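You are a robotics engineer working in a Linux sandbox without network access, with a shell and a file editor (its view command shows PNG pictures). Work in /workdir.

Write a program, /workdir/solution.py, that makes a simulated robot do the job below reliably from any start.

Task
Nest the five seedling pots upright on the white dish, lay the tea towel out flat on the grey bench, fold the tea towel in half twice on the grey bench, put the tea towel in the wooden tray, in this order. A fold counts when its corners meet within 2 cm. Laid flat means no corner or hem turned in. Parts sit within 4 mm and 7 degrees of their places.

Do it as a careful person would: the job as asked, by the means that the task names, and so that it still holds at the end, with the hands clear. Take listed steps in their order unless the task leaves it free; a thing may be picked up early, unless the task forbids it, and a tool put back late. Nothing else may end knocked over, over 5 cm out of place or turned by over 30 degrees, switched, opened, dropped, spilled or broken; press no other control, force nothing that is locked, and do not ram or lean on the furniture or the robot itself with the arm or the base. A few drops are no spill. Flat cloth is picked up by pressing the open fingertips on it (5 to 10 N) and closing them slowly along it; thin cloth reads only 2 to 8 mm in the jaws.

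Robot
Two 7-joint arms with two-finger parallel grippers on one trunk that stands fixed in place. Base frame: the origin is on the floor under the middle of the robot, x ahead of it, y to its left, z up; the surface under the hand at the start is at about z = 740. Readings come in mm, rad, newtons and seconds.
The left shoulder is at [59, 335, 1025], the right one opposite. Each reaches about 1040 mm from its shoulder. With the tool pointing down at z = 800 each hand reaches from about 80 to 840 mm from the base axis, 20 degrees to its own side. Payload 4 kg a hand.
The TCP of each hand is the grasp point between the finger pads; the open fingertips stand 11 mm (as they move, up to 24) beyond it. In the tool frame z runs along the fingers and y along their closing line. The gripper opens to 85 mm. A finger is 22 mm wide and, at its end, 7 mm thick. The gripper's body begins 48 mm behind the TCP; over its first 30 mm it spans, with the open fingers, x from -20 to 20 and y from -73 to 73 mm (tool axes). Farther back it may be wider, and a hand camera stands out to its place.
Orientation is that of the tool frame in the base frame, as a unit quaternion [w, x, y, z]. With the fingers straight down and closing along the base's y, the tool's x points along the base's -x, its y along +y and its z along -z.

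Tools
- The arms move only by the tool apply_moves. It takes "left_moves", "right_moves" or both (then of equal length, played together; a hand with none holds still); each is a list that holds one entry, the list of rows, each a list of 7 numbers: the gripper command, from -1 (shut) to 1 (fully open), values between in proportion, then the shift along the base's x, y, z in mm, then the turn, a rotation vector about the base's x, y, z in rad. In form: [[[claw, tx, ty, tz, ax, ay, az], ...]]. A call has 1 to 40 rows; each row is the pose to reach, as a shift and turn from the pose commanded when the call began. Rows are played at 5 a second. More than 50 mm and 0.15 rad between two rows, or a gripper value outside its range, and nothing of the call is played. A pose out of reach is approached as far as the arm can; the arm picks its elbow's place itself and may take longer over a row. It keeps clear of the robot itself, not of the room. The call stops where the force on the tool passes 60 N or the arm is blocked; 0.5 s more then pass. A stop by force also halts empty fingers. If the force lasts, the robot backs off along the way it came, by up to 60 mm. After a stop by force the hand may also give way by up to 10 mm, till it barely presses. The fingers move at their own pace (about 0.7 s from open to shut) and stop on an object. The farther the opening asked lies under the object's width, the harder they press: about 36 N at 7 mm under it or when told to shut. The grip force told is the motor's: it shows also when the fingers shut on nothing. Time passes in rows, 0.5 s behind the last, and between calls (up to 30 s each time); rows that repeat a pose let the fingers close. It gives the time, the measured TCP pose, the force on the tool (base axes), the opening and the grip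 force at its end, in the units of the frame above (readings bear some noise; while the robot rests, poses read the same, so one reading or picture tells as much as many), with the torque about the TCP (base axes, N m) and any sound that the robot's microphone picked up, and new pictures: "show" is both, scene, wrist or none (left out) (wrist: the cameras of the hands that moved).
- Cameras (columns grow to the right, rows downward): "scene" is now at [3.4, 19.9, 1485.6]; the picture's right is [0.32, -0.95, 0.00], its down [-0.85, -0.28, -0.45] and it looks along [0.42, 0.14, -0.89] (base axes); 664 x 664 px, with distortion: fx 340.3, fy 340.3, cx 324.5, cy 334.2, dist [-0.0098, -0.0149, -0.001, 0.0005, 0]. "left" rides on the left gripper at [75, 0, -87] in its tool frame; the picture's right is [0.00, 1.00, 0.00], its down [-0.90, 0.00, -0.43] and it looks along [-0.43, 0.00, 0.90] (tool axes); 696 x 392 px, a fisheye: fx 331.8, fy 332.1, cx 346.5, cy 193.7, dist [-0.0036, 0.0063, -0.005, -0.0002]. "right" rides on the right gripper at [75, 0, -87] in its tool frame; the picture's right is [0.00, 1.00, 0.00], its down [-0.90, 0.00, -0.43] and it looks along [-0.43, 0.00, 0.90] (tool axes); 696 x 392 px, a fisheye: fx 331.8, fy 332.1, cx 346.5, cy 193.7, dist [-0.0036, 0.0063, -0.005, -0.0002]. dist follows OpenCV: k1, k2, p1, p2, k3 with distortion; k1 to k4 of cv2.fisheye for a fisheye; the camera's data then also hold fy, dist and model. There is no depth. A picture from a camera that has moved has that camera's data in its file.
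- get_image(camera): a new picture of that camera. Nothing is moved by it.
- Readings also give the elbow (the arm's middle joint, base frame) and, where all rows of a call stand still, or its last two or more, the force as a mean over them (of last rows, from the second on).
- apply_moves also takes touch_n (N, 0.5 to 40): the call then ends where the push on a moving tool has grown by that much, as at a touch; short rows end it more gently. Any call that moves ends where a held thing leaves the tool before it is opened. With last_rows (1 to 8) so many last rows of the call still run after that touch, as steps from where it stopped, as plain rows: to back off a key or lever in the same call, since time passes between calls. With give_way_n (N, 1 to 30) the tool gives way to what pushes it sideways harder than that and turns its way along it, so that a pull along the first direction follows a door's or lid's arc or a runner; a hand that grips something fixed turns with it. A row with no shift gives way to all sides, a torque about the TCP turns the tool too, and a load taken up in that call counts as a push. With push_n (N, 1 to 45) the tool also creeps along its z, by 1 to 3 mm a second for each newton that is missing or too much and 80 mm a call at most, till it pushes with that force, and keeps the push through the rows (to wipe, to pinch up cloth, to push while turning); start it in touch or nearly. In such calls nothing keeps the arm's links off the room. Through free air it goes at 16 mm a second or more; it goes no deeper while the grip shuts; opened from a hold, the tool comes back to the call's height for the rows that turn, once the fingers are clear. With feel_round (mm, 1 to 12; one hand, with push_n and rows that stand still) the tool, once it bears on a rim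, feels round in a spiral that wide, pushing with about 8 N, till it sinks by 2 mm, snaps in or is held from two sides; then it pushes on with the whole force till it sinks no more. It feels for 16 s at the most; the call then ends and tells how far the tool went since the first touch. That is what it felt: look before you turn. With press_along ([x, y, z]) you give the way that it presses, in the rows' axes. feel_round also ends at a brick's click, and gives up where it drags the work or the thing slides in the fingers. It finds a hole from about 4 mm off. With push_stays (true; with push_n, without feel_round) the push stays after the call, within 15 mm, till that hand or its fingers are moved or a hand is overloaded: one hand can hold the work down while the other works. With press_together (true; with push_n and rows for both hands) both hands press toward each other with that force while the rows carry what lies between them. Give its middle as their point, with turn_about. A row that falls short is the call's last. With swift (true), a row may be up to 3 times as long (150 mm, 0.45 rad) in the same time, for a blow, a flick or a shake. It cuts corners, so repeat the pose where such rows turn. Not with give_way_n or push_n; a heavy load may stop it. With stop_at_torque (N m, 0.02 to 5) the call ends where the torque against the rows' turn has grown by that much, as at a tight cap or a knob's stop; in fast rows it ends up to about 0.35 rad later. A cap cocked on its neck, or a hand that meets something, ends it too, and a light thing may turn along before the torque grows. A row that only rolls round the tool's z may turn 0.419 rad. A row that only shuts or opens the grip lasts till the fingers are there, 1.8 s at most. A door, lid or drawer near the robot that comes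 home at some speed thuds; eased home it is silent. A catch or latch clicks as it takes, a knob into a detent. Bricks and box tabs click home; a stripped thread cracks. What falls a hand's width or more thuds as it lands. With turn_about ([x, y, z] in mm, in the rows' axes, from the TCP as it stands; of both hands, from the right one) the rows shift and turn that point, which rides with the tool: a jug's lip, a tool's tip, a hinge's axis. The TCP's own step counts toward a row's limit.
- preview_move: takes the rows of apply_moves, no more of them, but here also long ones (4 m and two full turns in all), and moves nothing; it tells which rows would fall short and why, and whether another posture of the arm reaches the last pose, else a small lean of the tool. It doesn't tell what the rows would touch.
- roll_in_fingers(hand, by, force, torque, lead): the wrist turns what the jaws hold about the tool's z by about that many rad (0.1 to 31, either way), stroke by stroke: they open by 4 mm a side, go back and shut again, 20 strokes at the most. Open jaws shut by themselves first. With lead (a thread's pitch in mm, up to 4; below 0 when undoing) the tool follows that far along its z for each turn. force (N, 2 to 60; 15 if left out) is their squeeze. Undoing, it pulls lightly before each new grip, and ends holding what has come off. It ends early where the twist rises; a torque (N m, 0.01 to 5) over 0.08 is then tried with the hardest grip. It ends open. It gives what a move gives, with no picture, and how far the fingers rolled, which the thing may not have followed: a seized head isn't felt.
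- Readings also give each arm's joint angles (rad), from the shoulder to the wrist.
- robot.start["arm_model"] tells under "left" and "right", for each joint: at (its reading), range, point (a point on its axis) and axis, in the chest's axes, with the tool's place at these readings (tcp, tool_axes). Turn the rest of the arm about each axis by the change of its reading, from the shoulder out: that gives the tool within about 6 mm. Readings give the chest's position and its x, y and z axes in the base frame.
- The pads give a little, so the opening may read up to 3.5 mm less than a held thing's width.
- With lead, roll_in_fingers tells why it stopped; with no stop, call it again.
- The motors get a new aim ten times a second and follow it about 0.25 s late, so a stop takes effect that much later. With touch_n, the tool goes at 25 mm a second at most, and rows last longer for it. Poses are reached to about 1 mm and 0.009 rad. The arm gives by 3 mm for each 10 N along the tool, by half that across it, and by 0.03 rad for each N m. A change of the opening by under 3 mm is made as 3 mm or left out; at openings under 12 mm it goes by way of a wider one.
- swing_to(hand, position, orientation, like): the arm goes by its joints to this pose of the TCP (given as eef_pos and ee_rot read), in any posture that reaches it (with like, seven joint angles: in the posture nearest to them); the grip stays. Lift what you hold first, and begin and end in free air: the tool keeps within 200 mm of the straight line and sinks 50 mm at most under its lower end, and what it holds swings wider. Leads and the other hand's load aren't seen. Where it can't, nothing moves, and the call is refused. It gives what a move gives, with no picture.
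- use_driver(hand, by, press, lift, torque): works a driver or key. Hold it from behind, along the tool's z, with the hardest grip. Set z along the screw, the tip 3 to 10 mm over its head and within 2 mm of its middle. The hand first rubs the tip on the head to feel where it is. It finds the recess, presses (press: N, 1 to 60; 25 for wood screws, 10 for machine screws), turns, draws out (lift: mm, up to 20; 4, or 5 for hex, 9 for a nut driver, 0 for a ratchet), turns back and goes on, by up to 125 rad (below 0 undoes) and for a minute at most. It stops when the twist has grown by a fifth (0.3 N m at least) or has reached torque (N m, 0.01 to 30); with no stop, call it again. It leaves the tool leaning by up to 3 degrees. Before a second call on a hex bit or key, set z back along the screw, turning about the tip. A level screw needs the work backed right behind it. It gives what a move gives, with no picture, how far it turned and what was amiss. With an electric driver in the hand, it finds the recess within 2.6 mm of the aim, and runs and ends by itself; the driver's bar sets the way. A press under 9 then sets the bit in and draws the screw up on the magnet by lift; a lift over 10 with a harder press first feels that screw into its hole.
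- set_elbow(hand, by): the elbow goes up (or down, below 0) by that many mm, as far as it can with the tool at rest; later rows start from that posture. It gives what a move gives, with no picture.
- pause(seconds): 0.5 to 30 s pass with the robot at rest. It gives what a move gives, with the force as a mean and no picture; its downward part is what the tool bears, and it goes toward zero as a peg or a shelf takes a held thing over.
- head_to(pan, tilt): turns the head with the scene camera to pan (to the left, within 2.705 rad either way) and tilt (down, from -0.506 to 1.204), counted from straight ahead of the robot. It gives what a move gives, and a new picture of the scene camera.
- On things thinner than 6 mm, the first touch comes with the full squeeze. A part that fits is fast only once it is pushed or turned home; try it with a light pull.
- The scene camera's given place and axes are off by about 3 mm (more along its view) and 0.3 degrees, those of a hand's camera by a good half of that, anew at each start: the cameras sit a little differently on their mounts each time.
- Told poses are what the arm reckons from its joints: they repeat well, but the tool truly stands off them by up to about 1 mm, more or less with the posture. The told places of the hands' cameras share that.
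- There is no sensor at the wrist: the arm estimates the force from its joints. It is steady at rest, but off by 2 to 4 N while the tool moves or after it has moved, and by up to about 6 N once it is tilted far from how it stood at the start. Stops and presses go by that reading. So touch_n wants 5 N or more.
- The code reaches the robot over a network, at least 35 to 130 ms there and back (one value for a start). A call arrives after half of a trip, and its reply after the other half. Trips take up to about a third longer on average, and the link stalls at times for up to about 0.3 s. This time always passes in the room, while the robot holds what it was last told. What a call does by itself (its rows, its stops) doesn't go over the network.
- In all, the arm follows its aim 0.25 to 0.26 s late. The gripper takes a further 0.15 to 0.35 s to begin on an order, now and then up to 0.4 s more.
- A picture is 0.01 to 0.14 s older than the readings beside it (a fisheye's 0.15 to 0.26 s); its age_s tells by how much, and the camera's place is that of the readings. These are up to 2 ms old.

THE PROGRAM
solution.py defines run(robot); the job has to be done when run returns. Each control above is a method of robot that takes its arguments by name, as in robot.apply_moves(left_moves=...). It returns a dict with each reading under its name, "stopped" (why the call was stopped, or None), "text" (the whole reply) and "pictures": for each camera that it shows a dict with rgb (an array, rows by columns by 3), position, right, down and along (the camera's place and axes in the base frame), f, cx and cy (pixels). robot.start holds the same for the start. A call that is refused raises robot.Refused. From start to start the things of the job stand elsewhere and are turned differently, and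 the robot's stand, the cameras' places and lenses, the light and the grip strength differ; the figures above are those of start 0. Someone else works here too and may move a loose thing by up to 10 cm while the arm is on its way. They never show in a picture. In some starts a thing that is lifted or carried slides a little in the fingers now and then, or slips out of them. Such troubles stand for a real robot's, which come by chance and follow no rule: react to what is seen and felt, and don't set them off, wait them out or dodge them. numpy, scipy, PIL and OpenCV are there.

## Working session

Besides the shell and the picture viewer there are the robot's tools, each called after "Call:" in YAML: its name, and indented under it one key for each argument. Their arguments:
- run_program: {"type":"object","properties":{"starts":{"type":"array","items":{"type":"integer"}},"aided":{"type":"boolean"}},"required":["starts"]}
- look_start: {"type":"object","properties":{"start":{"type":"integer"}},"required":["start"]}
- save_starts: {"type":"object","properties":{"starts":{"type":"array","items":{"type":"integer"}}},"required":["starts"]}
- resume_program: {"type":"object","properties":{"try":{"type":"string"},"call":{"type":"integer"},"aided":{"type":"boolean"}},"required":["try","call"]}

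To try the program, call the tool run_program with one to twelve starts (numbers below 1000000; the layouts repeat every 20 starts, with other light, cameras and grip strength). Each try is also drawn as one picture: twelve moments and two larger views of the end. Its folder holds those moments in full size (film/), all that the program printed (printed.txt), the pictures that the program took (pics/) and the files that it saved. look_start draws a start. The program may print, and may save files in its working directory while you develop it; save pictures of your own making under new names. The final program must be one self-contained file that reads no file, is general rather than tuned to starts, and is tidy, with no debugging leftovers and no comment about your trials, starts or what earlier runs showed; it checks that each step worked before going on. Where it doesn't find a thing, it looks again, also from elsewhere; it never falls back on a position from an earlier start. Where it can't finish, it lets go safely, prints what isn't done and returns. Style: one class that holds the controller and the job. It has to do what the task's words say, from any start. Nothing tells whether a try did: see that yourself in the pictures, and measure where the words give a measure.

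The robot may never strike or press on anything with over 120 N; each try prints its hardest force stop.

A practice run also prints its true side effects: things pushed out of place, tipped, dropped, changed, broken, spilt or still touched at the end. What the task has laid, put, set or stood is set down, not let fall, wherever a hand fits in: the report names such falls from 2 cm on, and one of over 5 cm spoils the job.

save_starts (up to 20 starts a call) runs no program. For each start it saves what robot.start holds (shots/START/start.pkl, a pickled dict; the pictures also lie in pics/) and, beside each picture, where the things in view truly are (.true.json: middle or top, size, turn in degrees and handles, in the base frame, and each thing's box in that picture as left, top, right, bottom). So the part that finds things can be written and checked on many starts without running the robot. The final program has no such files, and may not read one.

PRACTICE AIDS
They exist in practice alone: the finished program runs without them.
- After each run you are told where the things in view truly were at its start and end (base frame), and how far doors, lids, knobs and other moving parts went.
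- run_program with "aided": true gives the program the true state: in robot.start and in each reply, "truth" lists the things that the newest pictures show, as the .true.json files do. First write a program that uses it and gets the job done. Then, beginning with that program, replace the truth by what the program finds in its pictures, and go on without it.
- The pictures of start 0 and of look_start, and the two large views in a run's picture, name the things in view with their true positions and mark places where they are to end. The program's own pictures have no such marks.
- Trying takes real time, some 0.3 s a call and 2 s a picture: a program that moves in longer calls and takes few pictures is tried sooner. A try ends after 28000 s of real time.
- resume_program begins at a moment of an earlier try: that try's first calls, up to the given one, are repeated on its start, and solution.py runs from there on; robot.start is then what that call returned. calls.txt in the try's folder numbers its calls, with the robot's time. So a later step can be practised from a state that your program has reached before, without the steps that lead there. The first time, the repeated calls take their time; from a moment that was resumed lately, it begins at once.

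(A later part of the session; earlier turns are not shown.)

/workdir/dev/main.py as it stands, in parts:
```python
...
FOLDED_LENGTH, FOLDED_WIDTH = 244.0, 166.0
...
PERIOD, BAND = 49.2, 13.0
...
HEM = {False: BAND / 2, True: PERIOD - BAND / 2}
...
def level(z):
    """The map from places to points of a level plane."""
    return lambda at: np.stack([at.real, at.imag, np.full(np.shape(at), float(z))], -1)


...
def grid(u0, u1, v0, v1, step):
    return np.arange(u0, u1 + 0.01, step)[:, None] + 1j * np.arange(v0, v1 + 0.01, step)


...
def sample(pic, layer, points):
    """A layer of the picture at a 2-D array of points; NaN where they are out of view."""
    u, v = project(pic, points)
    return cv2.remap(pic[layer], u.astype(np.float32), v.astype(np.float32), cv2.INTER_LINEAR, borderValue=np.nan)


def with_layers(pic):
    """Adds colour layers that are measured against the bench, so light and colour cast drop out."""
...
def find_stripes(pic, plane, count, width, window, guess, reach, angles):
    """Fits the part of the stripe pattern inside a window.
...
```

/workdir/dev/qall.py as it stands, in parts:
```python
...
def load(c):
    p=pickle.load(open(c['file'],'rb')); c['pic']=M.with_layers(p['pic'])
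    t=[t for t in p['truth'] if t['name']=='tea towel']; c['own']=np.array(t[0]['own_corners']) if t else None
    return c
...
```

View /tmp/a.png

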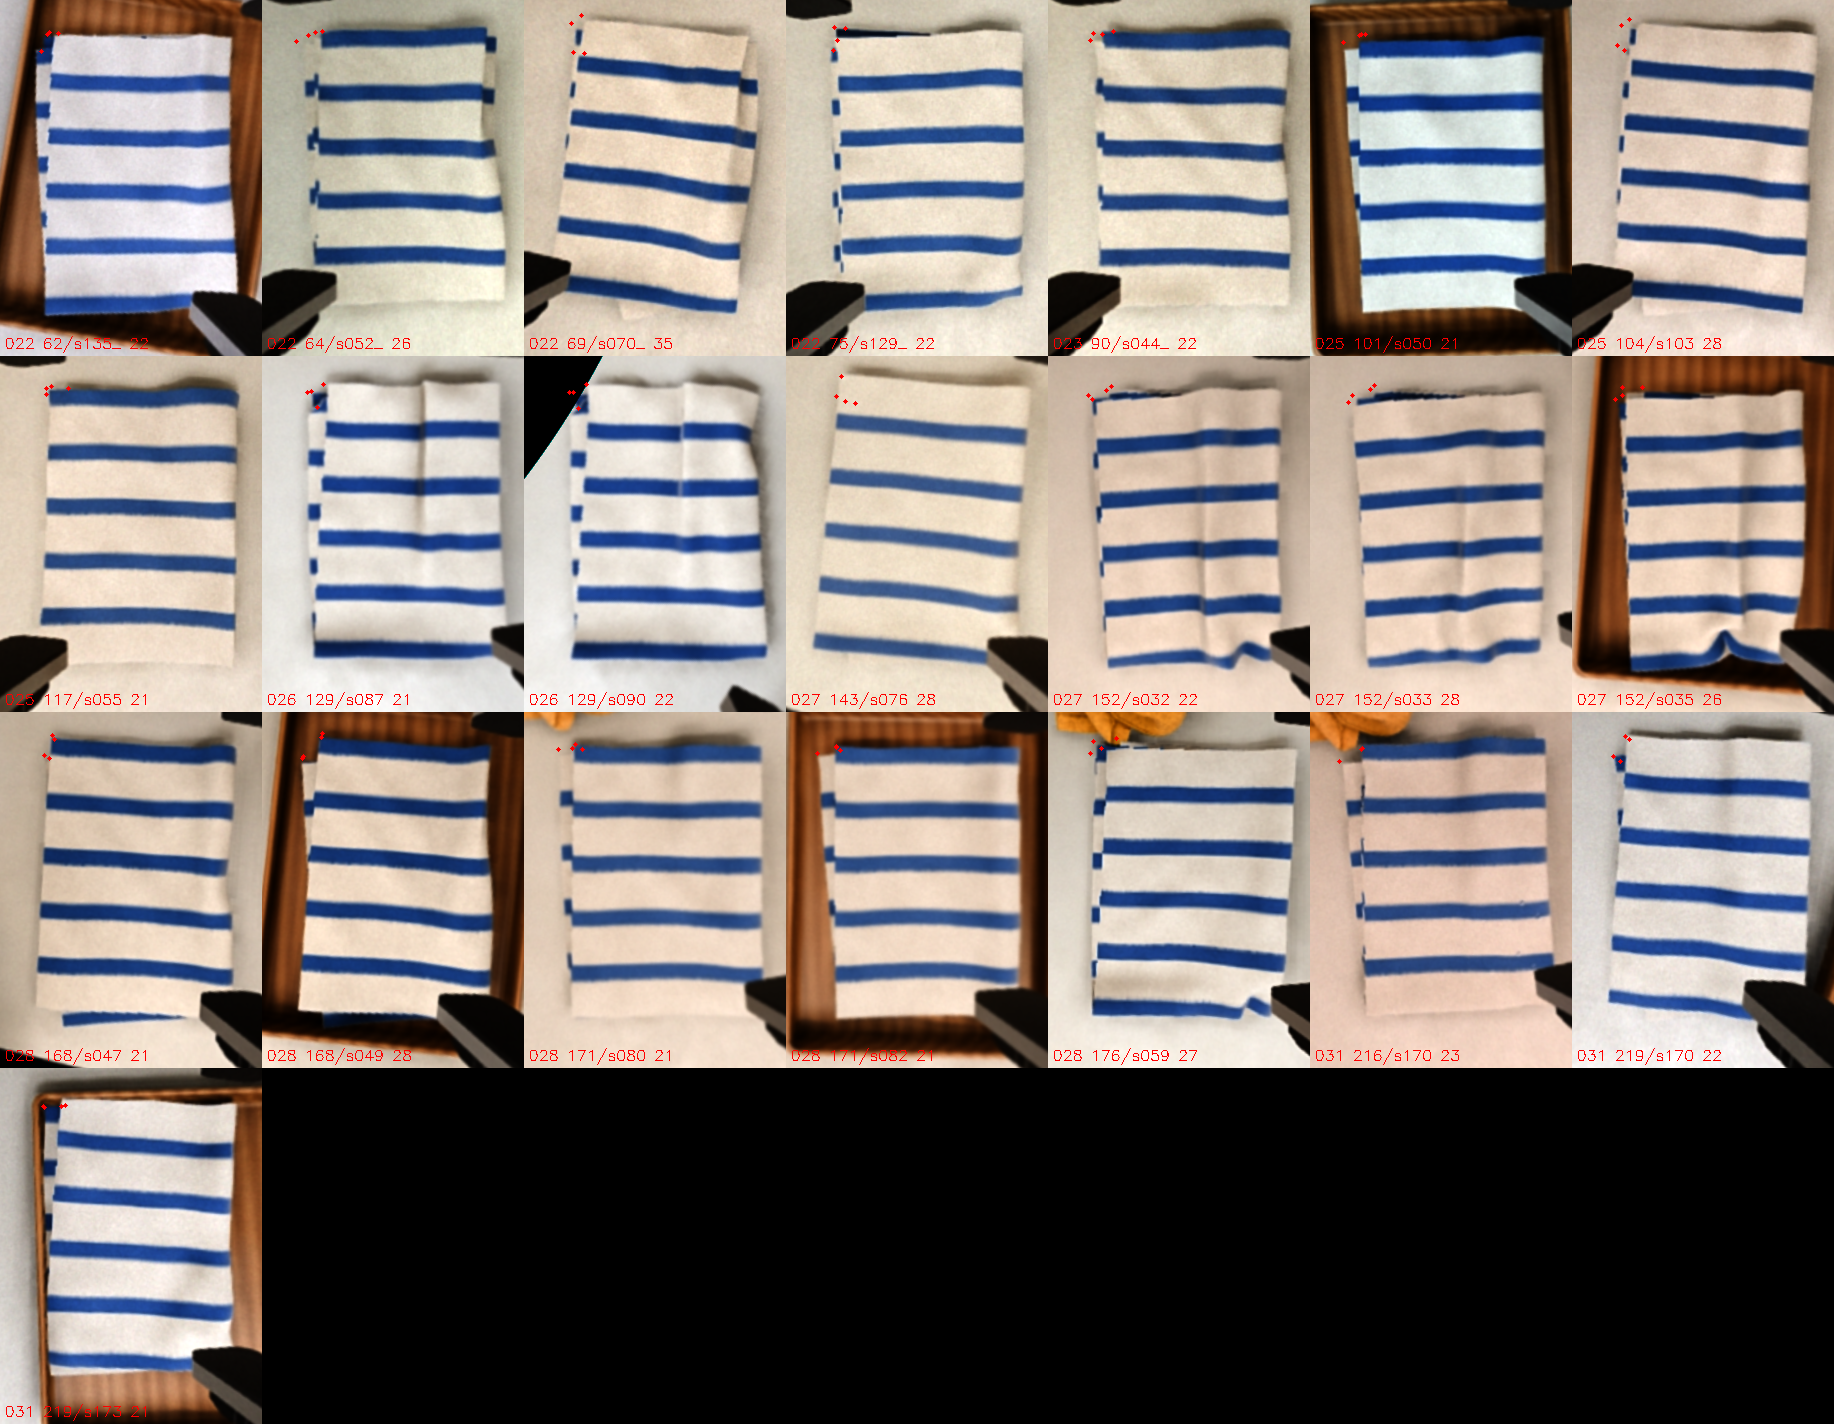

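```bash
cd /workdir && cat > dev/qf2.py <<'E'
import sys,pickle,numpy as np
sys.path.insert(0,'/workdir/dev')
from main import *
from multiprocessing import Pool
def rect(r):
    pic=with_layers(pickle.load(open(r['f'],'rb'))['pic']); white=r['white']; middle,axis,z=r['middle'],r['axis'],r['z']
    guess = middle + axis * (FOLDED_LENGTH / 2 - HEM[white] - 97.5)
    end, back, quality = find_stripes(pic, level(z), 5, FOLDED_WIDTH, (-30, 225, -20, FOLDED_WIDTH + 20), guess, 21, np.angle(-axis) + np.arange(-4, 5) * 0.05)
    cells = grid(-HEM[white] - 35, 275-HEM[white], -50, 200, 1.0)
    return dict(r,cells=cells,**{k:sample(pic, k, level(z)(end + back * cells)) for k in ('blue','light','red','yellow')})
if __name__=='__main__':
    F=[r for r in pickle.load(open('/tmp/qfeat.pkl','rb')) if r['quality']>0.795 or r['w']<140]
    pickle.dump(Pool(8).map(rect,F),open('/tmp/qrect.pkl','wb'))
E
python dev/qf2.py; cat > /tmp/e.py <<'E'
import sys,pickle,numpy as np
sys.path.insert(0,'/workdir/dev')
from main import *
R=pickle.load(open('/tmp/qrect.pkl','rb'))
def est(r):
    white=r['white']; cells=r['cells']; blue=r['blue']>0.5
    along, across = cells.real[:, 0] + HEM[white], cells.imag[0]
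    stripes = [blue[abs(cells.real[:, 0] - k * PERIOD) <= 4].mean(0) > 0.4 for k in range(4)]
    edge = across[~stripes[0] & (across < 30)].max(initial=-50) + 0.5
    tall=ndimage.binary_opening(blue,np.ones((5,1)))
    pts=[0j]
    for k in np.flatnonzero((across<edge-2)&tall[along<70].any(0)):
        first=along[tall[:,k].argmax()]
        pts.append(complex(-(first if first<18 else first-(PERIOD-BAND)),edge+0.5-across[k]))
    side=pts[1:]
    wide=ndimage.binary_opening(blue,np.ones((1,4)))
    for k in np.flatnonzero((along<-1.5)&wide[:,across<60].any(1)):
        pts.append(complex(-along[k],edge-across[wide[k].argmax()]))
    pts=np.array(pts)
    r1=edge-across[tall[along<70].any(0)].min(); r2=edge-across[tall[(along>=70)&(along<120)].any(0)].min()
    return dict(est=abs(pts[:,None]-pts).max(),side=np.array(side),hem=pts[1+len(side):],r1=r1,r2=r2)
def fmt(p): return ' '.join(f'{o.real:.0f}{o.imag:+.0f}' for o in p)
if __name__=='__main__':
  for r in sorted([r for r in R if abs(r['fringe'])<19 and r['w']<176 and r['spread']<45 and r['f'][5:8]>='022'],key=lambda r:(r['intray'],-r['spread'])):
    e=est(r); o=r['off']; top=[1,2] if r['white'] else [0,3]; t=min(top,key=lambda i:abs(o[i])); o=np.delete(o-o[t],t)
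    s=e['side']; s=s[np.r_[np.abs(np.diff(s.real[::-1]))[::-1][:0],0:len(s):4].astype(int)] if len(s) else s
    print(r['f'][5:8],r['f'][14:22],'T' if r['intray'] else 'b','BW'[r['white']],f"{r['spread']:4.1f} est {e['est']:4.1f} r{e['r1']:.0f}/{e['r2']:.0f} w{r['w']:.0f}|",fmt(o),'|',fmt(s),'|',fmt(e['hem'][::2]))
E
python /tmp/e.py
```

```text
032 226/s052 b B 39.0 est 14.0 r10/10 w160| -8+12 -18-3 -12-26 | -10+10 -9+6 | 
027 144/s122 b W 35.4 est 21.1 r18/14 w171| -8+20 6-13 -9+13 | -11+18 -11+14 -11+10 -10+6 | 
027 144/s123 b W 35.3 est 18.4 r16/14 w168| -3+17 11-16 -3+12 | -9+16 -8+12 -8+8 -8+4 | 
022 69/s070_ b W 34.7 est 16.8 r4/2 w162| -34+3 -34-7 -10+8 | -16+5 | 
027 153/s085 b B 33.8 est 38.5 r16/14 w165| 13-10 7-10 -2+20 | -7+16 -5+12 -5+8 -5+4 | 8-14 6-12 4-12 2-22
023 97/s045_ b B 30.9 est 23.2 r16/14 w162| 2+7 -4+12 -13+27 | -17+16 -16+12 -16+8 -14+4 | 
022 63/s069_ b W 29.8 est 19.5 r8/8 w163| -1+7 -19-17 -4+4 | -18+8 -3+4 | 
025 102/s047 b B 28.0 est 22.5 r16/12 w165| 2+3 -1+5 -12+26 | -15+17 -14+13 -13+9 -13+5 | 
027 152/s033 b W 28.0 est 29.7 r-2/-2 w170| 5-3 13-24 10-20 |  | 3-30
027 143/s076 b W 27.6 est  0.0 r-0/-0 w168| -18+3 -22-6 -23-15 |  | 
025 104/s103 b W 27.5 est 23.3 r4/4 w163| -24+9 -28+1 -6+6 | -23+5 | 
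028 176/s059 b W 27.2 est 21.8 r10/10 w168| -4+21 -10+13 -15+23 | -19+11 -4+7 -4+3 | 
032 227/s068 b B 27.2 est 29.0 r6/6 w161| -5+8 2+4 5-17 | -10+7 -5+3 | 2-20
022 64/s052_ b B 25.6 est 19.7 r14/12 w155| -1+7 -4+13 -9+24 | -13+15 -11+11 -9+7 -14+3 | 
031 204/s249 b W 25.6 est 21.6 r18/14 w166| -9+18 5-3 0+5 | -12+18 -11+14 -10+10 -8+6 | 
028 171/s159 b B 24.0 est 21.8 r16/12 w168| -7-2 -14+19 -1-2 | -15+16 -14+12 -13+8 -13+4 | 
031 216/s170 b B 23.3 est 22.5 r14/12 w163| -1+1 -11+21 0+0 | -17+15 -17+11 -16+7 -16+3 | 
032 231/s049 b B 23.0 est  0.0 r0/-0 w169| -2+0 -19-4 -22-7 |  | 
025 100/s043 b W 22.8 est 21.1 r18/14 w155| -1+15 -3+16 -7+21 | -11+18 -9+14 -4+10 -4+6 | 
031 219/s170 b W 22.5 est 16.8 r10/2 w165| -18+10 -22+3 -2-4 | 13+10 14+6 | 
022 75/s129_ b W 22.5 est 21.0 r6/6 w164| 11+2 10-8 -9+4 | -15+6 | 5-0 3+0
027 152/s032 b W 22.4 est 34.1 r4/4 w163| 3+4 11-17 7-13 | -16+4 | 3-24
026 129/s090 b W 22.1 est 32.5 r14/14 w145| -8+15 -7+12 -21+7 | -29+15 -27+11 -11+7 -16+3 | 
023 90/s044_ b B 21.9 est  9.3 r4/4 w167| -6+10 0+8 2-10 | -8+5 | 
026 129/s087 b W 21.5 est 31.6 r14/14 w155| -7+15 -6+11 -20+6 | -28+15 -11+11 -11+7 -12+3 | 
028 168/s047 b B 21.2 est  0.0 r0/0 w165| -3-2 -18+6 -21+1 |  | 
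028 171/s080 b B 21.2 est 13.8 r12/10 w166| -3+3 -5+15 -4-6 | -7+12 -5+8 -5+4 | 
031 201/s103 b B 21.1 est 53.6 r12/18 w160| 15+3 10+9 -5+12 | -6+12 -5+8 -6+4 | 12+2 10+2 8-12 6-32
023 80/s052_ b W 21.0 est 21.1 r18/16 w158| -8+19 -4+13 -8+18 | -11+18 -9+14 -9+10 -9+6 | 
025 117/s055 b B 20.6 est  0.0 r-0/-0 w168| 1-5 -6+0 0-20 |  | 
027 142/s031 b W 20.6 est 17.9 r16/14 w156| -5+20 -3+12 -7+11 | -8+16 -7+12 -7+8 -7+4 | 
026 124/s115 b W 20.1 est  9.8 r8/8 w168| 2+11 6-9 -1+4 | -4+9 -2+5 | 
031 203/s136 b W 19.8 est 21.9 r14/12 w166| 0+4 0-3 -10+13 | -16+15 -16+11 -15+7 -7+3 | 
025 101/s043 b B 19.7 est 13.3 r8/8 w167| -1-3 -4+12 1-7 | -10+9 -5+5 | 
031 216/s103 b B 19.1 est 17.9 r14/12 w145| -2+9 -8+18 -1+14 | -10+15 -4+11 -3+7 -4+3 | 
023 94/s095_ b W 19.0 est 18.0 r14/8 w161| -7+18 -2+11 -4+14 | -10+15 -9+11 -8+7 -10+3 | 
026 124/s118 b W 18.8 est 21.7 r8/8 w162| 3+10 6-9 0+3 | -20+9 -3+5 | 
031 201/s055 b B 18.6 est 17.1 r14/12 w155| -8+17 -11+14 -8+8 | -10+14 -9+10 -9+6 | 
032 238/s074 b B 18.4 est  0.0 r2/-0 w166| 1+6 7-7 6-11 |  | 
022 68/s118_ b W 18.4 est 34.2 r12/12 w153| -4+14 -4+10 -10+15 | 18+12 -10+8 -10+4 | 
031 203/s076 b B 18.2 est 11.2 r6/6 w163| -9+6 -17+7 -17+4 | -9+7 -8+3 | 
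022 75/s045_ b B 18.0 est 18.2 r8/8 w166| -15+9 -4+8 -3-1 | -16+9 -14+5 | 
022 60/s051_ b B 17.9 est  7.7 r4/4 w167| -4+5 0+3 4-10 | -6+5 | 
031 219/s076 b W 17.7 est 19.7 r18/16 w152| 4+12 3+16 -2+18 | -8+18 -7+14 -2+10 -2+6 | 
026 134/s064 b W 17.0 est 16.8 r16/14 w153| 1+16 -1+10 -7+16 | -5+16 -3+12 -3+8 -3+4 | 
025 104/s044 b W 16.8 est 14.8 r12/12 w161| 0+17 3+9 0+13 | -7+13 -6+9 -6+5 | 
026 134/s067 b W 16.8 est 15.8 r14/12 w150| 1+15 -2+10 -7+15 | -5+15 -4+11 -4+7 -4+3 | 
028 161/s104 b W 16.6 est 21.0 r6/6 w163| -0+10 -2+9 -12+12 | -20+7 -3+3 | 
025 100/s086 b B 16.1 est 12.9 r12/10 w158| 0+4 -3+9 -1+17 | -5+12 -2+8 -3+4 | 
031 214/s196 b B 16.0 est 15.2 r14/12 w157| 3+3 -2+8 -4+15 | -6+14 -5+10 -5+6 | 
032 236/s050 b W 16.0 est 17.0 r14/14 w156| -2+12 -5+8 -6+15 | -8+15 -3+11 -3+7 -4+3 | 
025 109/s043 b B 15.6 est 11.0 r4/4 w166| -3+8 -12+10 -13-1 | -10+5 | 
026 133/s057 b W 15.6 est 42.0 r14/14 w155| 3+12 -2+13 -8+13 | -26+14 -12+10 -3+6 | 
022 62/s124_ b W 15.6 est 12.2 r6/4 w170| -2+5 0-2 -11+9 | -10+7 -9+3 | 
026 133/s060 b W 15.2 est 45.0 r12/12 w148| 2+11 -3+12 -8+13 | -28+13 -4+9 -4+5 | 
028 168/s085 b W 14.8 est 22.7 r8/10 w170| 3+5 3-7 -1+7 | -21+9 -4+5 | 
027 150/s096 b B 14.6 est 13.3 r12/12 w165| -7+9 -3+11 1-3 | -6+12 -4+8 -4+4 | 
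031 214/s130 b W 14.3 est  8.5 r6/6 w169| 1+9 5-4 -2+9 | -6+6 | 
027 150/s097 b B 14.1 est 11.6 r10/10 w160| 4+1 -4+11 -3+14 | -4+11 -3+7 -4+3 | 
026 129/s037 b W 14.0 est 12.5 r10/10 w160| -4+13 2+7 -2+7 | -6+11 -5+7 -3+3 | 
023 83/s111_ b W 13.9 est 17.5 r2/-2 w171| -11+8 -14-3 -2+0 | 17+3 | 
022 62/s057_ b B 13.6 est  8.5 r6/6 w165| -6+11 -4+6 -2-2 | -5+7 -5+3 | 
026 129/s040 b W 13.6 est 12.2 r10/8 w158| -3+13 4+6 -1+7 | -7+10 -5+6 | 
032 228/s062 b B 13.6 est 13.1 r6/6 w164| -4+4 -4+8 2-4 | -5+7 -13+3 | 
022 79/s051_ b B 13.5 est 12.7 r8/8 w165| -9+10 -6+9 -4-2 | -10+8 -9+4 | 
031 214/s062 b B 13.3 est 10.5 r8/6 w155| 3-4 -4+7 2+3 | -7+8 -6+4 | 
027 154/s042 b W 13.0 est 18.4 r10/12 w161| 5+12 3+5 2+9 | -15+11 -0+7 -0+3 | 
031 208/s117 b B 13.0 est 11.1 r10/10 w170| -2-2 -4+4 -1+11 | -2+11 0+7 -2+3 | 
031 212/s200 b W 12.8 est 15.8 r8/8 w165| -5+4 -5+1 -9+9 | -13+9 -11+5 | 
031 210/s096 b W 12.6 est 14.9 r10/8 w164| -3+9 -1+3 -4+12 | -11+10 -8+6 | 
031 213/s094 b B 12.6 est 15.1 r14/16 w155| 2+6 -2+10 -2+13 | -2+15 -1+11 -1+7 -1+3 | 
026 123/s099 b W 12.5 est  8.5 r6/6 w169| -2+7 1-5 -3-1 | -6+6 | 
025 103/s058 b B 12.2 est 11.2 r8/6 w163| -5+11 -2+7 -3+3 | -8+8 -6+4 | 
023 82/s048_ b B 12.1 est  7.0 r4/2 w171| -2+2 -5+6 -2-6 | -6+4 | 
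031 208/s220 b W 11.7 est  0.0 r-0/2 w173| 1+3 3-9 -7-3 |  | 
031 212/s059 b W 11.7 est 23.1 r10/10 w164| -5+11 1+4 -4+8 | -21+10 -7+6 | 
026 123/s102 b W 11.4 est  7.8 r4/4 w167| -3+7 0-4 -4-2 | -6+5 | 
027 154/s041 b W 11.2 est 18.2 r10/8 w164| 2+7 -6-1 -2+5 | -15+10 2+6 | 2+6
027 149/s113 b W 11.0 est 18.8 r6/4 w167| 1+8 3-3 2+4 | -18+6 | 
025 113/s064 b W  9.9 est  8.5 r6/0 w161| -5+8 -4-1 -3+3 | -6+6 | 
023 81/s084_ b W  9.5 est 17.9 r4/4 w170| 5+9 6+0 7+7 | -2+5 | 5-12 3+2
031 210/s051 b B  9.4 est  5.7 r2/4 w169| -2+1 -5+2 0-6 | -5+3 | 
026 124/s037 b B  9.2 est  7.1 r6/4 w167| -2+4 -1+6 -1-3 | -4+6 | 
026 124/s040 b B  9.0 est  3.5 r2/4 w149| -2+1 -2+3 -1-6 | -2+3 | 
028 176/s090 b B  7.2 est  7.7 r4/4 w163| -5+5 0+3 -4-2 | -6+5 | 
025 104/s110 T W 44.8 est 18.1 r16/16 w149| -30+20 -35+28 -7+2 | 6+17 7+13 8+9 9+5 | 
025 109/s050 T W 43.4 est 46.3 r14/4 w163| 12-21 -16+12 -10+12 | -14+14 -13+10 -12+6 | 12-24 10-18 8-16 6-16 4-16 2-16
032 226/s056 T B 41.9 est 47.5 r10/12 w170| -5+10 13-6 15-27 | -7+10 -7+6 | 8-28
028 168/s049 T B 28.2 est 24.5 r8/8 w153| -3+0 -23+16 -21+15 | -23+9 -22+5 | 
026 129/s092 T W 26.3 est 32.1 r16/18 w139| 4+15 5+12 -21+8 | -28+16 -1+12 -0+8 -0+4 | 
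027 144/s125 T W 26.3 est 24.7 r16/14 w164| -1+17 11-6 -2+15 | -19+16 -5+12 -6+8 -6+4 | 
027 152/s035 T W 26.2 est 26.1 r4/2 w157| -4+6 7+0 7-18 | -7+5 | 2-20
023 97/s051_ T B 23.8 est 24.0 r18/18 w157| -4-3 -13+19 -5+5 | -16+18 -15+14 -15+10 -15+6 | 
022 62/s135_ T W 21.8 est 21.3 r14/14 w159| -2+1 -1-8 -17+7 | -16+14 -13+10 -2+6 | 
031 203/s138 T W 21.6 est 24.0 r16/16 w155| 0+3 -5+17 -12+18 | -17+17 -17+13 -17+9 -16+5 | 
025 102/s054 T B 21.5 est 26.0 r16/18 w167| 1-2 5+14 10-7 | -4+16 3+12 2+8 2+4 | 5-8 3-8
027 150/s099 T B 21.1 est 20.0 r12/12 w149| 15+0 -1+12 -1+13 | -4+12 -3+8 -4+4 | 10-2 8-0 6-0 4-0 2+0
025 101/s050 T B 20.8 est 12.9 r10/8 w165| 0-3 -6+14 0-6 | -7+11 -6+7 -6+3 | 
028 171/s082 T B 20.6 est 15.7 r12/8 w162| -1-1 -6+17 -3-4 | -9+13 -7+9 -6+5 | 
031 219/s173 T W 20.6 est 19.8 r12/10 w157| -1+16 -2+15 1-4 | -15+13 -14+9 -14+5 | 
032 231/s052 T B 20.4 est  0.0 r-0/-0 w166| -1-1 -20-5 -14-6 |  | 
023 90/s050_ T B 20.2 est 17.6 r12/10 w150| -10+18 -4+16 -3+14 | -12+13 -11+9 -11+5 | 
027 150/s100 T B 20.2 est 20.0 r10/12 w158| 16-2 -2+8 -2+8 | -4+11 -3+7 -4+3 | 10-4 8-4 6-2 4-2 2-2
031 201/s057 T B 20.0 est 16.9 r10/14 w156| -12+15 5+10 7+9 | -13+11 -12+7 -12+3 | 
031 214/s064 T B 20.0 est 19.7 r14/12 w153| -9+17 -5+16 -6+17 | -14+14 -9+10 -9+6 | 
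031 208/s222 T W 19.7 est 13.4 r12/10 w157| -4+14 -4+19 -4-1 | -6+12 -5+8 -5+4 | 
031 212/s061 T W 19.6 est 20.4 r14/18 w148| 0+5 9+17 3+15 | -14+15 1+11 1+7 1+3 | 
027 150/s064 T W 19.4 est 18.4 r14/16 w146| -5+18 12+15 8+15 | -10+15 4+11 4+7 4+3 | 4+10 2+12
031 219/s078 T W 19.4 est 18.7 r18/16 w148| 1+18 1+18 -4+19 | -5+18 -4+14 -4+10 -5+6 | 
031 212/s202 T W 19.2 est 30.7 r16/20 w153| -8+15 -4+17 -15+13 | -8+17 -28+13 -12+9 -12+5 | 
022 62/s068_ T B 18.9 est 14.9 r12/10 w157| -10+16 -4+11 -5+11 | -9+12 -9+8 -9+4 | 
026 129/s042 T W 18.6 est 23.9 r16/16 w151| 0+18 9+16 3+14 | -18+16 -1+12 1+8 1+4 | 
023 83/s117_ T W 18.4 est 16.3 r10/10 w158| -9+14 -6+12 -3-4 | -12+11 -10+7 -11+3 | 
031 203/s139 T W 18.4 est 46.0 r12/14 w152| 1+8 -4+15 -11+15 | -30+13 -16+9 -6+5 | 
025 104/s051 T W 18.2 est 14.9 r10/8 w153| 5+2 -3+18 -5+14 | -11+10 -10+6 | 
025 117/s062 T B 18.0 est  0.0 r-0/-0 w165| 2-4 1+0 7-17 |  | 
027 152/s036 T W 17.8 est  0.0 r2/0 w157| -3+1 6-1 7-14 |  | 
031 212/s203 T W 17.1 est 45.0 r10/12 w153| -6+9 -1+9 -14+10 | -28+11 -14+7 -10+3 | 
027 150/s065 T W 17.0 est 28.6 r12/14 w154| -3+12 13+11 9+10 | -21+13 -7+9 6+5 | 6+4 4+6 2+6
027 153/s044 T W 16.8 est 44.3 r10/10 w158| -11+5 5+4 3-5 | -28+11 -15+7 -28+3 | 
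031 216/s106 T B 16.3 est 13.5 r12/10 w133| -9+6 -15+7 -6+12 | -4+13 -4+9 -4+5 | 
025 100/s093 T B 16.2 est 14.8 r14/12 w154| -3+10 -5+10 -5+16 | -5+14 -4+10 -4+6 | 
023 80/s058_ T W 16.1 est 16.1 r14/14 w155| -4+16 4+13 -2+14 | -8+14 -3+10 -3+6 | 
026 128/s043 T W 16.1 est 30.1 r16/16 w151| -3+16 6+14 3+15 | -25+17 -4+13 -3+9 -3+5 | 
028 176/s092 T B 15.7 est 14.1 r8/8 w155| 6+11 5-5 2+9 | -3+8 -2+4 | 
023 94/s101_ T W 15.5 est 13.0 r10/8 w153| -4+15 -2+15 -4+15 | -7+11 -6+7 -6+3 | 
028 161/s106 T W 15.3 est 13.4 r12/6 w156| -2+15 3+3 -6+2 | -6+12 -5+8 -5+4 | 
027 144/s126 T W 14.1 est  0.0 r-0/6 w159| 0-3 12-6 0-4 |  | 
026 129/s045 T W 13.9 est 19.1 r12/16 w143| 5+9 13+6 7+7 | -15+12 -13+8 -14+4 | 
031 212/s062 T W 13.9 est 18.8 r10/12 w149| 0+5 10+10 4+10 | -16+10 2+6 | 
028 171/s083 T B 13.2 est 15.9 r10/10 w164| -1+0 -6+11 -3-2 | -8+10 -6+6 | 2-2
031 214/s065 T B 13.2 est 11.2 r8/6 w158| -8+11 -5+11 -6+10 | -8+8 -7+4 | 
026 134/s069 T W 11.3 est  0.0 r2/4 w159| 7+0 11-3 6-2 |  | 
032 236/s054 T W 11.2 est 23.2 r8/10 w147| -2+7 -9+8 -9+8 | -22+8 -3+4 | 
031 208/s119 T B 11.0 est  0.0 r2/-0 w151| -3+6 4+9 4+10 |  | 
032 228/s066 T B 11.0 est 13.1 r10/10 w153| -3+7 1+10 4+10 | -6+10 -3+6 | 
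032 238/s077 T B 10.8 est  0.0 r2/2 w158| 0+3 5-5 5-6 |  | 
031 203/s078 T B 10.8 est 11.2 r4/2 w151| -1-1 -9-2 -8+7 | -10+5 | 
031 214/s199 T B 10.8 est 13.4 r10/12 w154| 4+9 0+11 0+11 | -3+11 -2+7 -13+3 | 
032 227/s072 T B 10.0 est 16.0 r8/10 w154| -2+4 5-1 2+9 | -14+8 -5+4 | 
031 214/s133 T W  9.5 est 29.0 r10/12 w150| 0+0 4-8 0-10 | -27+11 -21+7 -11+3 | 
026 128/s046 T W  9.2 est 27.9 r16/18 w141| 1+6 9+3 6+4 | -23+16 -19+12 -20+8 -21+4 | 
031 213/s096 T B  9.2 est 14.0 r10/12 w145| 8+5 4+6 -1+7 | -1+11 2+7 0+3 | 3-2
025 113/s071 T W  9.0 est  0.0 r-0/2 w156| 3+1 9-3 4-4 |  | 
031 210/s098 T W  8.5 est  0.0 r-8/10 w136| -4-1 -5-7 -8+0 |  | 
031 219/s079 T W  4.5 est 21.3 r10/14 w149| 1+0 -2-2 -3+0 | -19+10 -15+6 | 
026 124/s045 T B  3.2 est 31.9 r8/14 w131| 3+0 2+0 0+0 | -15+8 -13+4 | 3-18
```

```bash
cd /workdir && cat > /tmp/e2.py <<'E'
import sys,pickle,numpy as np
sys.path.insert(0,'/workdir/dev')
from main import *
R=pickle.load(open('/tmp/qrect.pkl','rb'))
def est(r):
    white=r['white']; cells=r['cells']; blue=r['blue']>0.5
    along, across = cells.real[:, 0] + HEM[white], cells.imag[0]
    stripes = [blue[abs(cells.real[:, 0] - k * PERIOD) <= 4].mean(0) > 0.4 for k in range(4)]
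    edge = across[~stripes[0] & (across < 30)].max(initial=-50) + 0.5
    tall=ndimage.binary_opening(blue,np.ones((5,1)))
    pts=[0j]
    for k in np.flatnonzero((across<edge-2)&tall[along<70].any(0)):
        first=along[tall[:,k].argmax()]
        lag=(first if first<30 else 0) if white else (first if first<18 else first-(PERIOD-BAND))
        pts.append(complex(-lag,edge+0.5-across[k]))
    wide=ndimage.binary_opening(blue,np.ones((1,4)))
    for k in np.flatnonzero((along<-1.5)&wide[:,across<60].any(1)):
        pts.append(complex(-along[k],edge-across[wide[k].argmax()]))
    pts=np.array(pts)
    wood=(r['red']>0.17)&(r['yellow']>0.25)
    cols=(across>edge+5)&(across<edge+50); rows=along>215
    ends=along[rows][wood[rows][:,cols].argmax(0)]
    cl=(r['light']+2*r['red']+r['yellow'])[:,cols].mean(1)
    return dict(est=abs(pts[:,None]-pts).max(),end=np.percentile(ends,80))
def fmt(p): return ' '.join(f'{o.real:.0f}{o.imag:+.0f}' for o in p)
for r in sorted([r for r in R if abs(r['fringe'])<19 and r['w']<176 and r['spread']<45 and (r['intray'] or r['white'])],key=lambda r:(r['intray'],r['white'],-r['spread'])):
    e=est(r); o=r['off']; top=[1,2] if r['white'] else [0,3]; t=min(top,key=lambda i:abs(o[i])); o=np.delete(o-o[t],t)
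    if r['spread']>17 or e['est']>17 or e['end']>248:
        print(r['f'][5:8],r['f'][14:22],'T' if r['intray'] else 'b','BW'[r['white']],f"{r['spread']:4.1f} est {e['est']:4.1f} fr{r['fringe'].imag:.0f} end{e['end']:.0f} w{r['w']:.0f}|",fmt(o))
E
python /tmp/e2.py
```

```text
027 144/s122 b W 35.4 est 21.1 fr18 end216 w171| -8+20 6-13 -9+13
027 144/s123 b W 35.3 est 18.4 fr16 end216 w168| -3+17 11-16 -3+12
022 69/s070_ b W 34.7 est 16.8 fr5 end216 w162| -34+3 -34-7 -10+8
021 53/s074_ b W 31.6 est  4.0 fr4 end216 w170| -12+3 -7-9 -30-10
021 53/s075_ b W 31.6 est  4.0 fr4 end216 w170| -12+3 -6-9 -29-11
022 63/s069_ b W 29.8 est  8.1 fr8 end216 w163| -1+7 -19-17 -4+4
027 152/s033 b W 28.0 est 29.7 fr0 end216 w170| 5-3 13-24 10-20
027 143/s076 b W 27.6 est  0.0 fr0 end216 w168| -18+3 -22-6 -23-15
025 104/s103 b W 27.5 est 10.4 fr5 end216 w163| -24+9 -28+1 -6+6
028 176/s059 b W 27.2 est 11.2 fr11 end216 w168| -4+21 -10+13 -15+23
031 204/s249 b W 25.6 est 21.6 fr18 end216 w166| -9+18 5-3 0+5
025 100/s043 b W 22.8 est 21.1 fr18 end216 w155| -1+15 -3+16 -7+21
031 219/s170 b W 22.5 est 25.1 fr10 end216 w165| -18+10 -22+3 -2-4
022 75/s129_ b W 22.5 est 21.0 fr6 end216 w164| 11+2 10-8 -9+4
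027 152/s032 b W 22.4 est 28.7 fr4 end216 w163| 3+4 11-17 7-13
026 129/s090 b W 22.1 est 20.0 fr15 end216 w145| -8+15 -7+12 -21+7
026 129/s087 b W 21.5 est 17.0 fr15 end216 w155| -7+15 -6+11 -20+6
023 80/s052_ b W 21.0 est 21.1 fr18 end216 w158| -8+19 -4+13 -8+18
027 142/s031 b W 20.6 est 17.9 fr16 end216 w156| -5+20 -3+12 -7+11
026 124/s115 b W 20.1 est  9.8 fr9 end216 w168| 2+11 6-9 -1+4
031 203/s136 b W 19.8 est 21.9 fr15 end216 w166| 0+4 0-3 -10+13
023 94/s095_ b W 19.0 est 18.0 fr15 end216 w161| -7+18 -2+11 -4+14
026 124/s118 b W 18.8 est  9.4 fr9 end216 w162| 3+10 6-9 0+3
022 68/s118_ b W 18.4 est 21.6 fr12 end216 w153| -4+14 -4+10 -10+15
031 219/s076 b W 17.7 est 19.7 fr18 end216 w152| 4+12 3+16 -2+18
026 134/s064 b W 17.0 est 16.8 fr16 end216 w153| 1+16 -1+10 -7+16
026 133/s057 b W 15.6 est 23.9 fr14 end216 w155| 3+12 -2+13 -8+13
026 133/s060 b W 15.2 est 22.5 fr13 end216 w148| 2+11 -3+12 -8+13
023 83/s111_ b W 13.9 est 19.2 fr3 end216 w171| -11+8 -14-3 -2+0
021 52/s062_ b W 13.0 est 18.0 fr8 end216 w164| -4+4 -7-6 -8+7
023 81/s084_ b W  9.5 est 17.9 fr5 end216 w170| 5+9 6+0 7+7
032 226/s056 T B 41.9 est 47.5 fr10 end249 w170| -5+10 13-6 15-27
028 168/s049 T B 28.2 est 24.5 fr9 end262 w153| -3+0 -23+16 -21+15
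021 49/s058_ T B 24.0 est 20.4 fr15 end261 w154| -12+20 -1+18 -2+16
021 49/s059_ T B 24.0 est 21.0 fr18 end249 w154| -12+21 0+18 -2+16
021 49/s060_ T B 24.0 est 21.5 fr18 end252 w153| -12+21 0+18 -2+16
023 97/s051_ T B 23.8 est 24.0 fr18 end261 w157| -4-3 -13+19 -5+5
025 102/s054 T B 21.5 est 26.0 fr16 end247 w167| 1-2 5+14 10-7
027 150/s099 T B 21.1 est 20.0 fr12 end251 w149| 15+0 -1+12 -1+13
025 101/s050 T B 20.8 est 12.9 fr11 end246 w165| 0-3 -6+14 0-6
028 171/s082 T B 20.6 est 15.7 fr13 end247 w162| -1-1 -6+17 -3-4
032 231/s052 T B 20.4 est  0.0 fr0 end256 w166| -1-1 -20-5 -14-6
023 90/s050_ T B 20.2 est 17.6 fr13 end252 w150| -10+18 -4+16 -3+14
027 150/s100 T B 20.2 est 20.0 fr11 end252 w158| 16-2 -2+8 -2+8
031 201/s057 T B 20.0 est 16.9 fr11 end252 w156| -12+15 5+10 7+9
031 214/s064 T B 20.0 est 19.7 fr14 end251 w153| -9+17 -5+16 -6+17
022 62/s068_ T B 18.9 est 14.9 fr12 end254 w157| -10+16 -4+11 -5+11
025 117/s062 T B 18.0 est  0.0 fr0 end246 w165| 2-4 1+0 7-17
031 216/s106 T B 16.3 est 13.5 fr13 end250 w133| -9+6 -15+7 -6+12
025 100/s093 T B 16.2 est 14.8 fr14 end250 w154| -3+10 -5+10 -5+16
031 214/s065 T B 13.2 est 11.2 fr8 end252 w158| -8+11 -5+11 -6+10
031 208/s119 T B 11.0 est  0.0 fr2 end250 w151| -3+6 4+9 4+10
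026 124/s045 T B  3.2 est 31.9 fr8 end248 w131| 3+0 2+0 0+0
025 104/s110 T W 44.8 est 33.1 fr17 end268 w149| -30+20 -35+28 -7+2
025 109/s050 T W 43.4 est 40.3 fr14 end246 w163| 12-21 -16+12 -10+12
026 129/s092 T W 26.3 est 16.0 fr16 end252 w139| 4+15 5+12 -21+8
027 144/s125 T W 26.3 est 16.2 fr16 end251 w164| -1+17 11-6 -2+15
027 152/s035 T W 26.2 est 26.1 fr5 end250 w157| -4+6 7+0 7-18
021 53/s082_ T W 25.5 est 28.7 fr14 end260 w157| -16+13 -19+15 -19+17
021 53/s083_ T W 25.5 est 28.3 fr15 end259 w157| -16+13 -19+14 -19+16
021 52/s070_ T W 23.9 est 27.5 fr15 end252 w156| -3+14 -9+12 -17+17
021 52/s071_ T W 23.9 est 25.8 fr15 end258 w156| -3+14 -9+12 -17+17
022 62/s135_ T W 21.8 est 21.3 fr14 end255 w159| -2+1 -1-8 -17+7
031 203/s138 T W 21.6 est 24.0 fr17 end250 w155| 0+3 -5+17 -12+18
031 219/s173 T W 20.6 est 19.8 fr13 end216 w157| -1+16 -2+15 1-4
031 208/s222 T W 19.7 est 13.4 fr12 end254 w157| -4+14 -4+19 -4-1
031 212/s061 T W 19.6 est 15.0 fr15 end245 w148| 0+5 9+17 3+15
027 150/s064 T W 19.4 est 18.4 fr15 end250 w146| -5+18 12+15 8+15
031 219/s078 T W 19.4 est 18.7 fr18 end253 w148| 1+18 1+18 -4+19
031 212/s202 T W 19.2 est 18.4 fr17 end253 w153| -8+15 -4+17 -15+13
026 129/s042 T W 18.6 est 16.0 fr16 end248 w151| 0+18 9+16 3+14
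023 83/s117_ T W 18.4 est 16.3 fr11 end250 w158| -9+14 -6+12 -3-4
031 203/s139 T W 18.4 est 22.8 fr13 end251 w152| 1+8 -4+15 -11+15
025 104/s051 T W 18.2 est 14.9 fr10 end251 w153| 5+2 -3+18 -5+14
027 152/s036 T W 17.8 est  0.0 fr2 end250 w157| -3+1 6-1 7-14
031 212/s203 T W 17.1 est 21.5 fr11 end254 w153| -6+9 -1+9 -14+10
027 150/s065 T W 17.0 est 14.3 fr13 end250 w154| -3+12 13+11 9+10
027 153/s044 T W 16.8 est 21.5 fr11 end253 w158| -11+5 5+4 3-5
023 80/s058_ T W 16.1 est 16.1 fr14 end252 w155| -4+16 4+13 -2+14
026 128/s043 T W 16.1 est 17.5 fr17 end249 w151| -3+16 6+14 3+15
023 94/s101_ T W 15.5 est 13.0 fr11 end251 w153| -4+15 -2+15 -4+15
028 161/s106 T W 15.3 est 13.4 fr12 end250 w156| -2+15 3+3 -6+2
027 144/s126 T W 14.1 est  0.0 fr0 end250 w159| 0-3 12-6 0-4
026 134/s069 T W 11.3 est  0.0 fr2 end253 w159| 7+0 11-3 6-2
032 236/s054 T W 11.2 est  8.0 fr8 end251 w147| -2+7 -9+8 -9+8
031 214/s133 T W  9.5 est 14.8 fr11 end253 w150| 0+0 4-8 0-10
031 210/s098 T W  8.5 est  0.0 fr0 end250 w136| -4-1 -5-7 -8+0
031 219/s079 T W  4.5 est 11.7 fr10 end249 w149| 1+0 -2-2 -3+0
```

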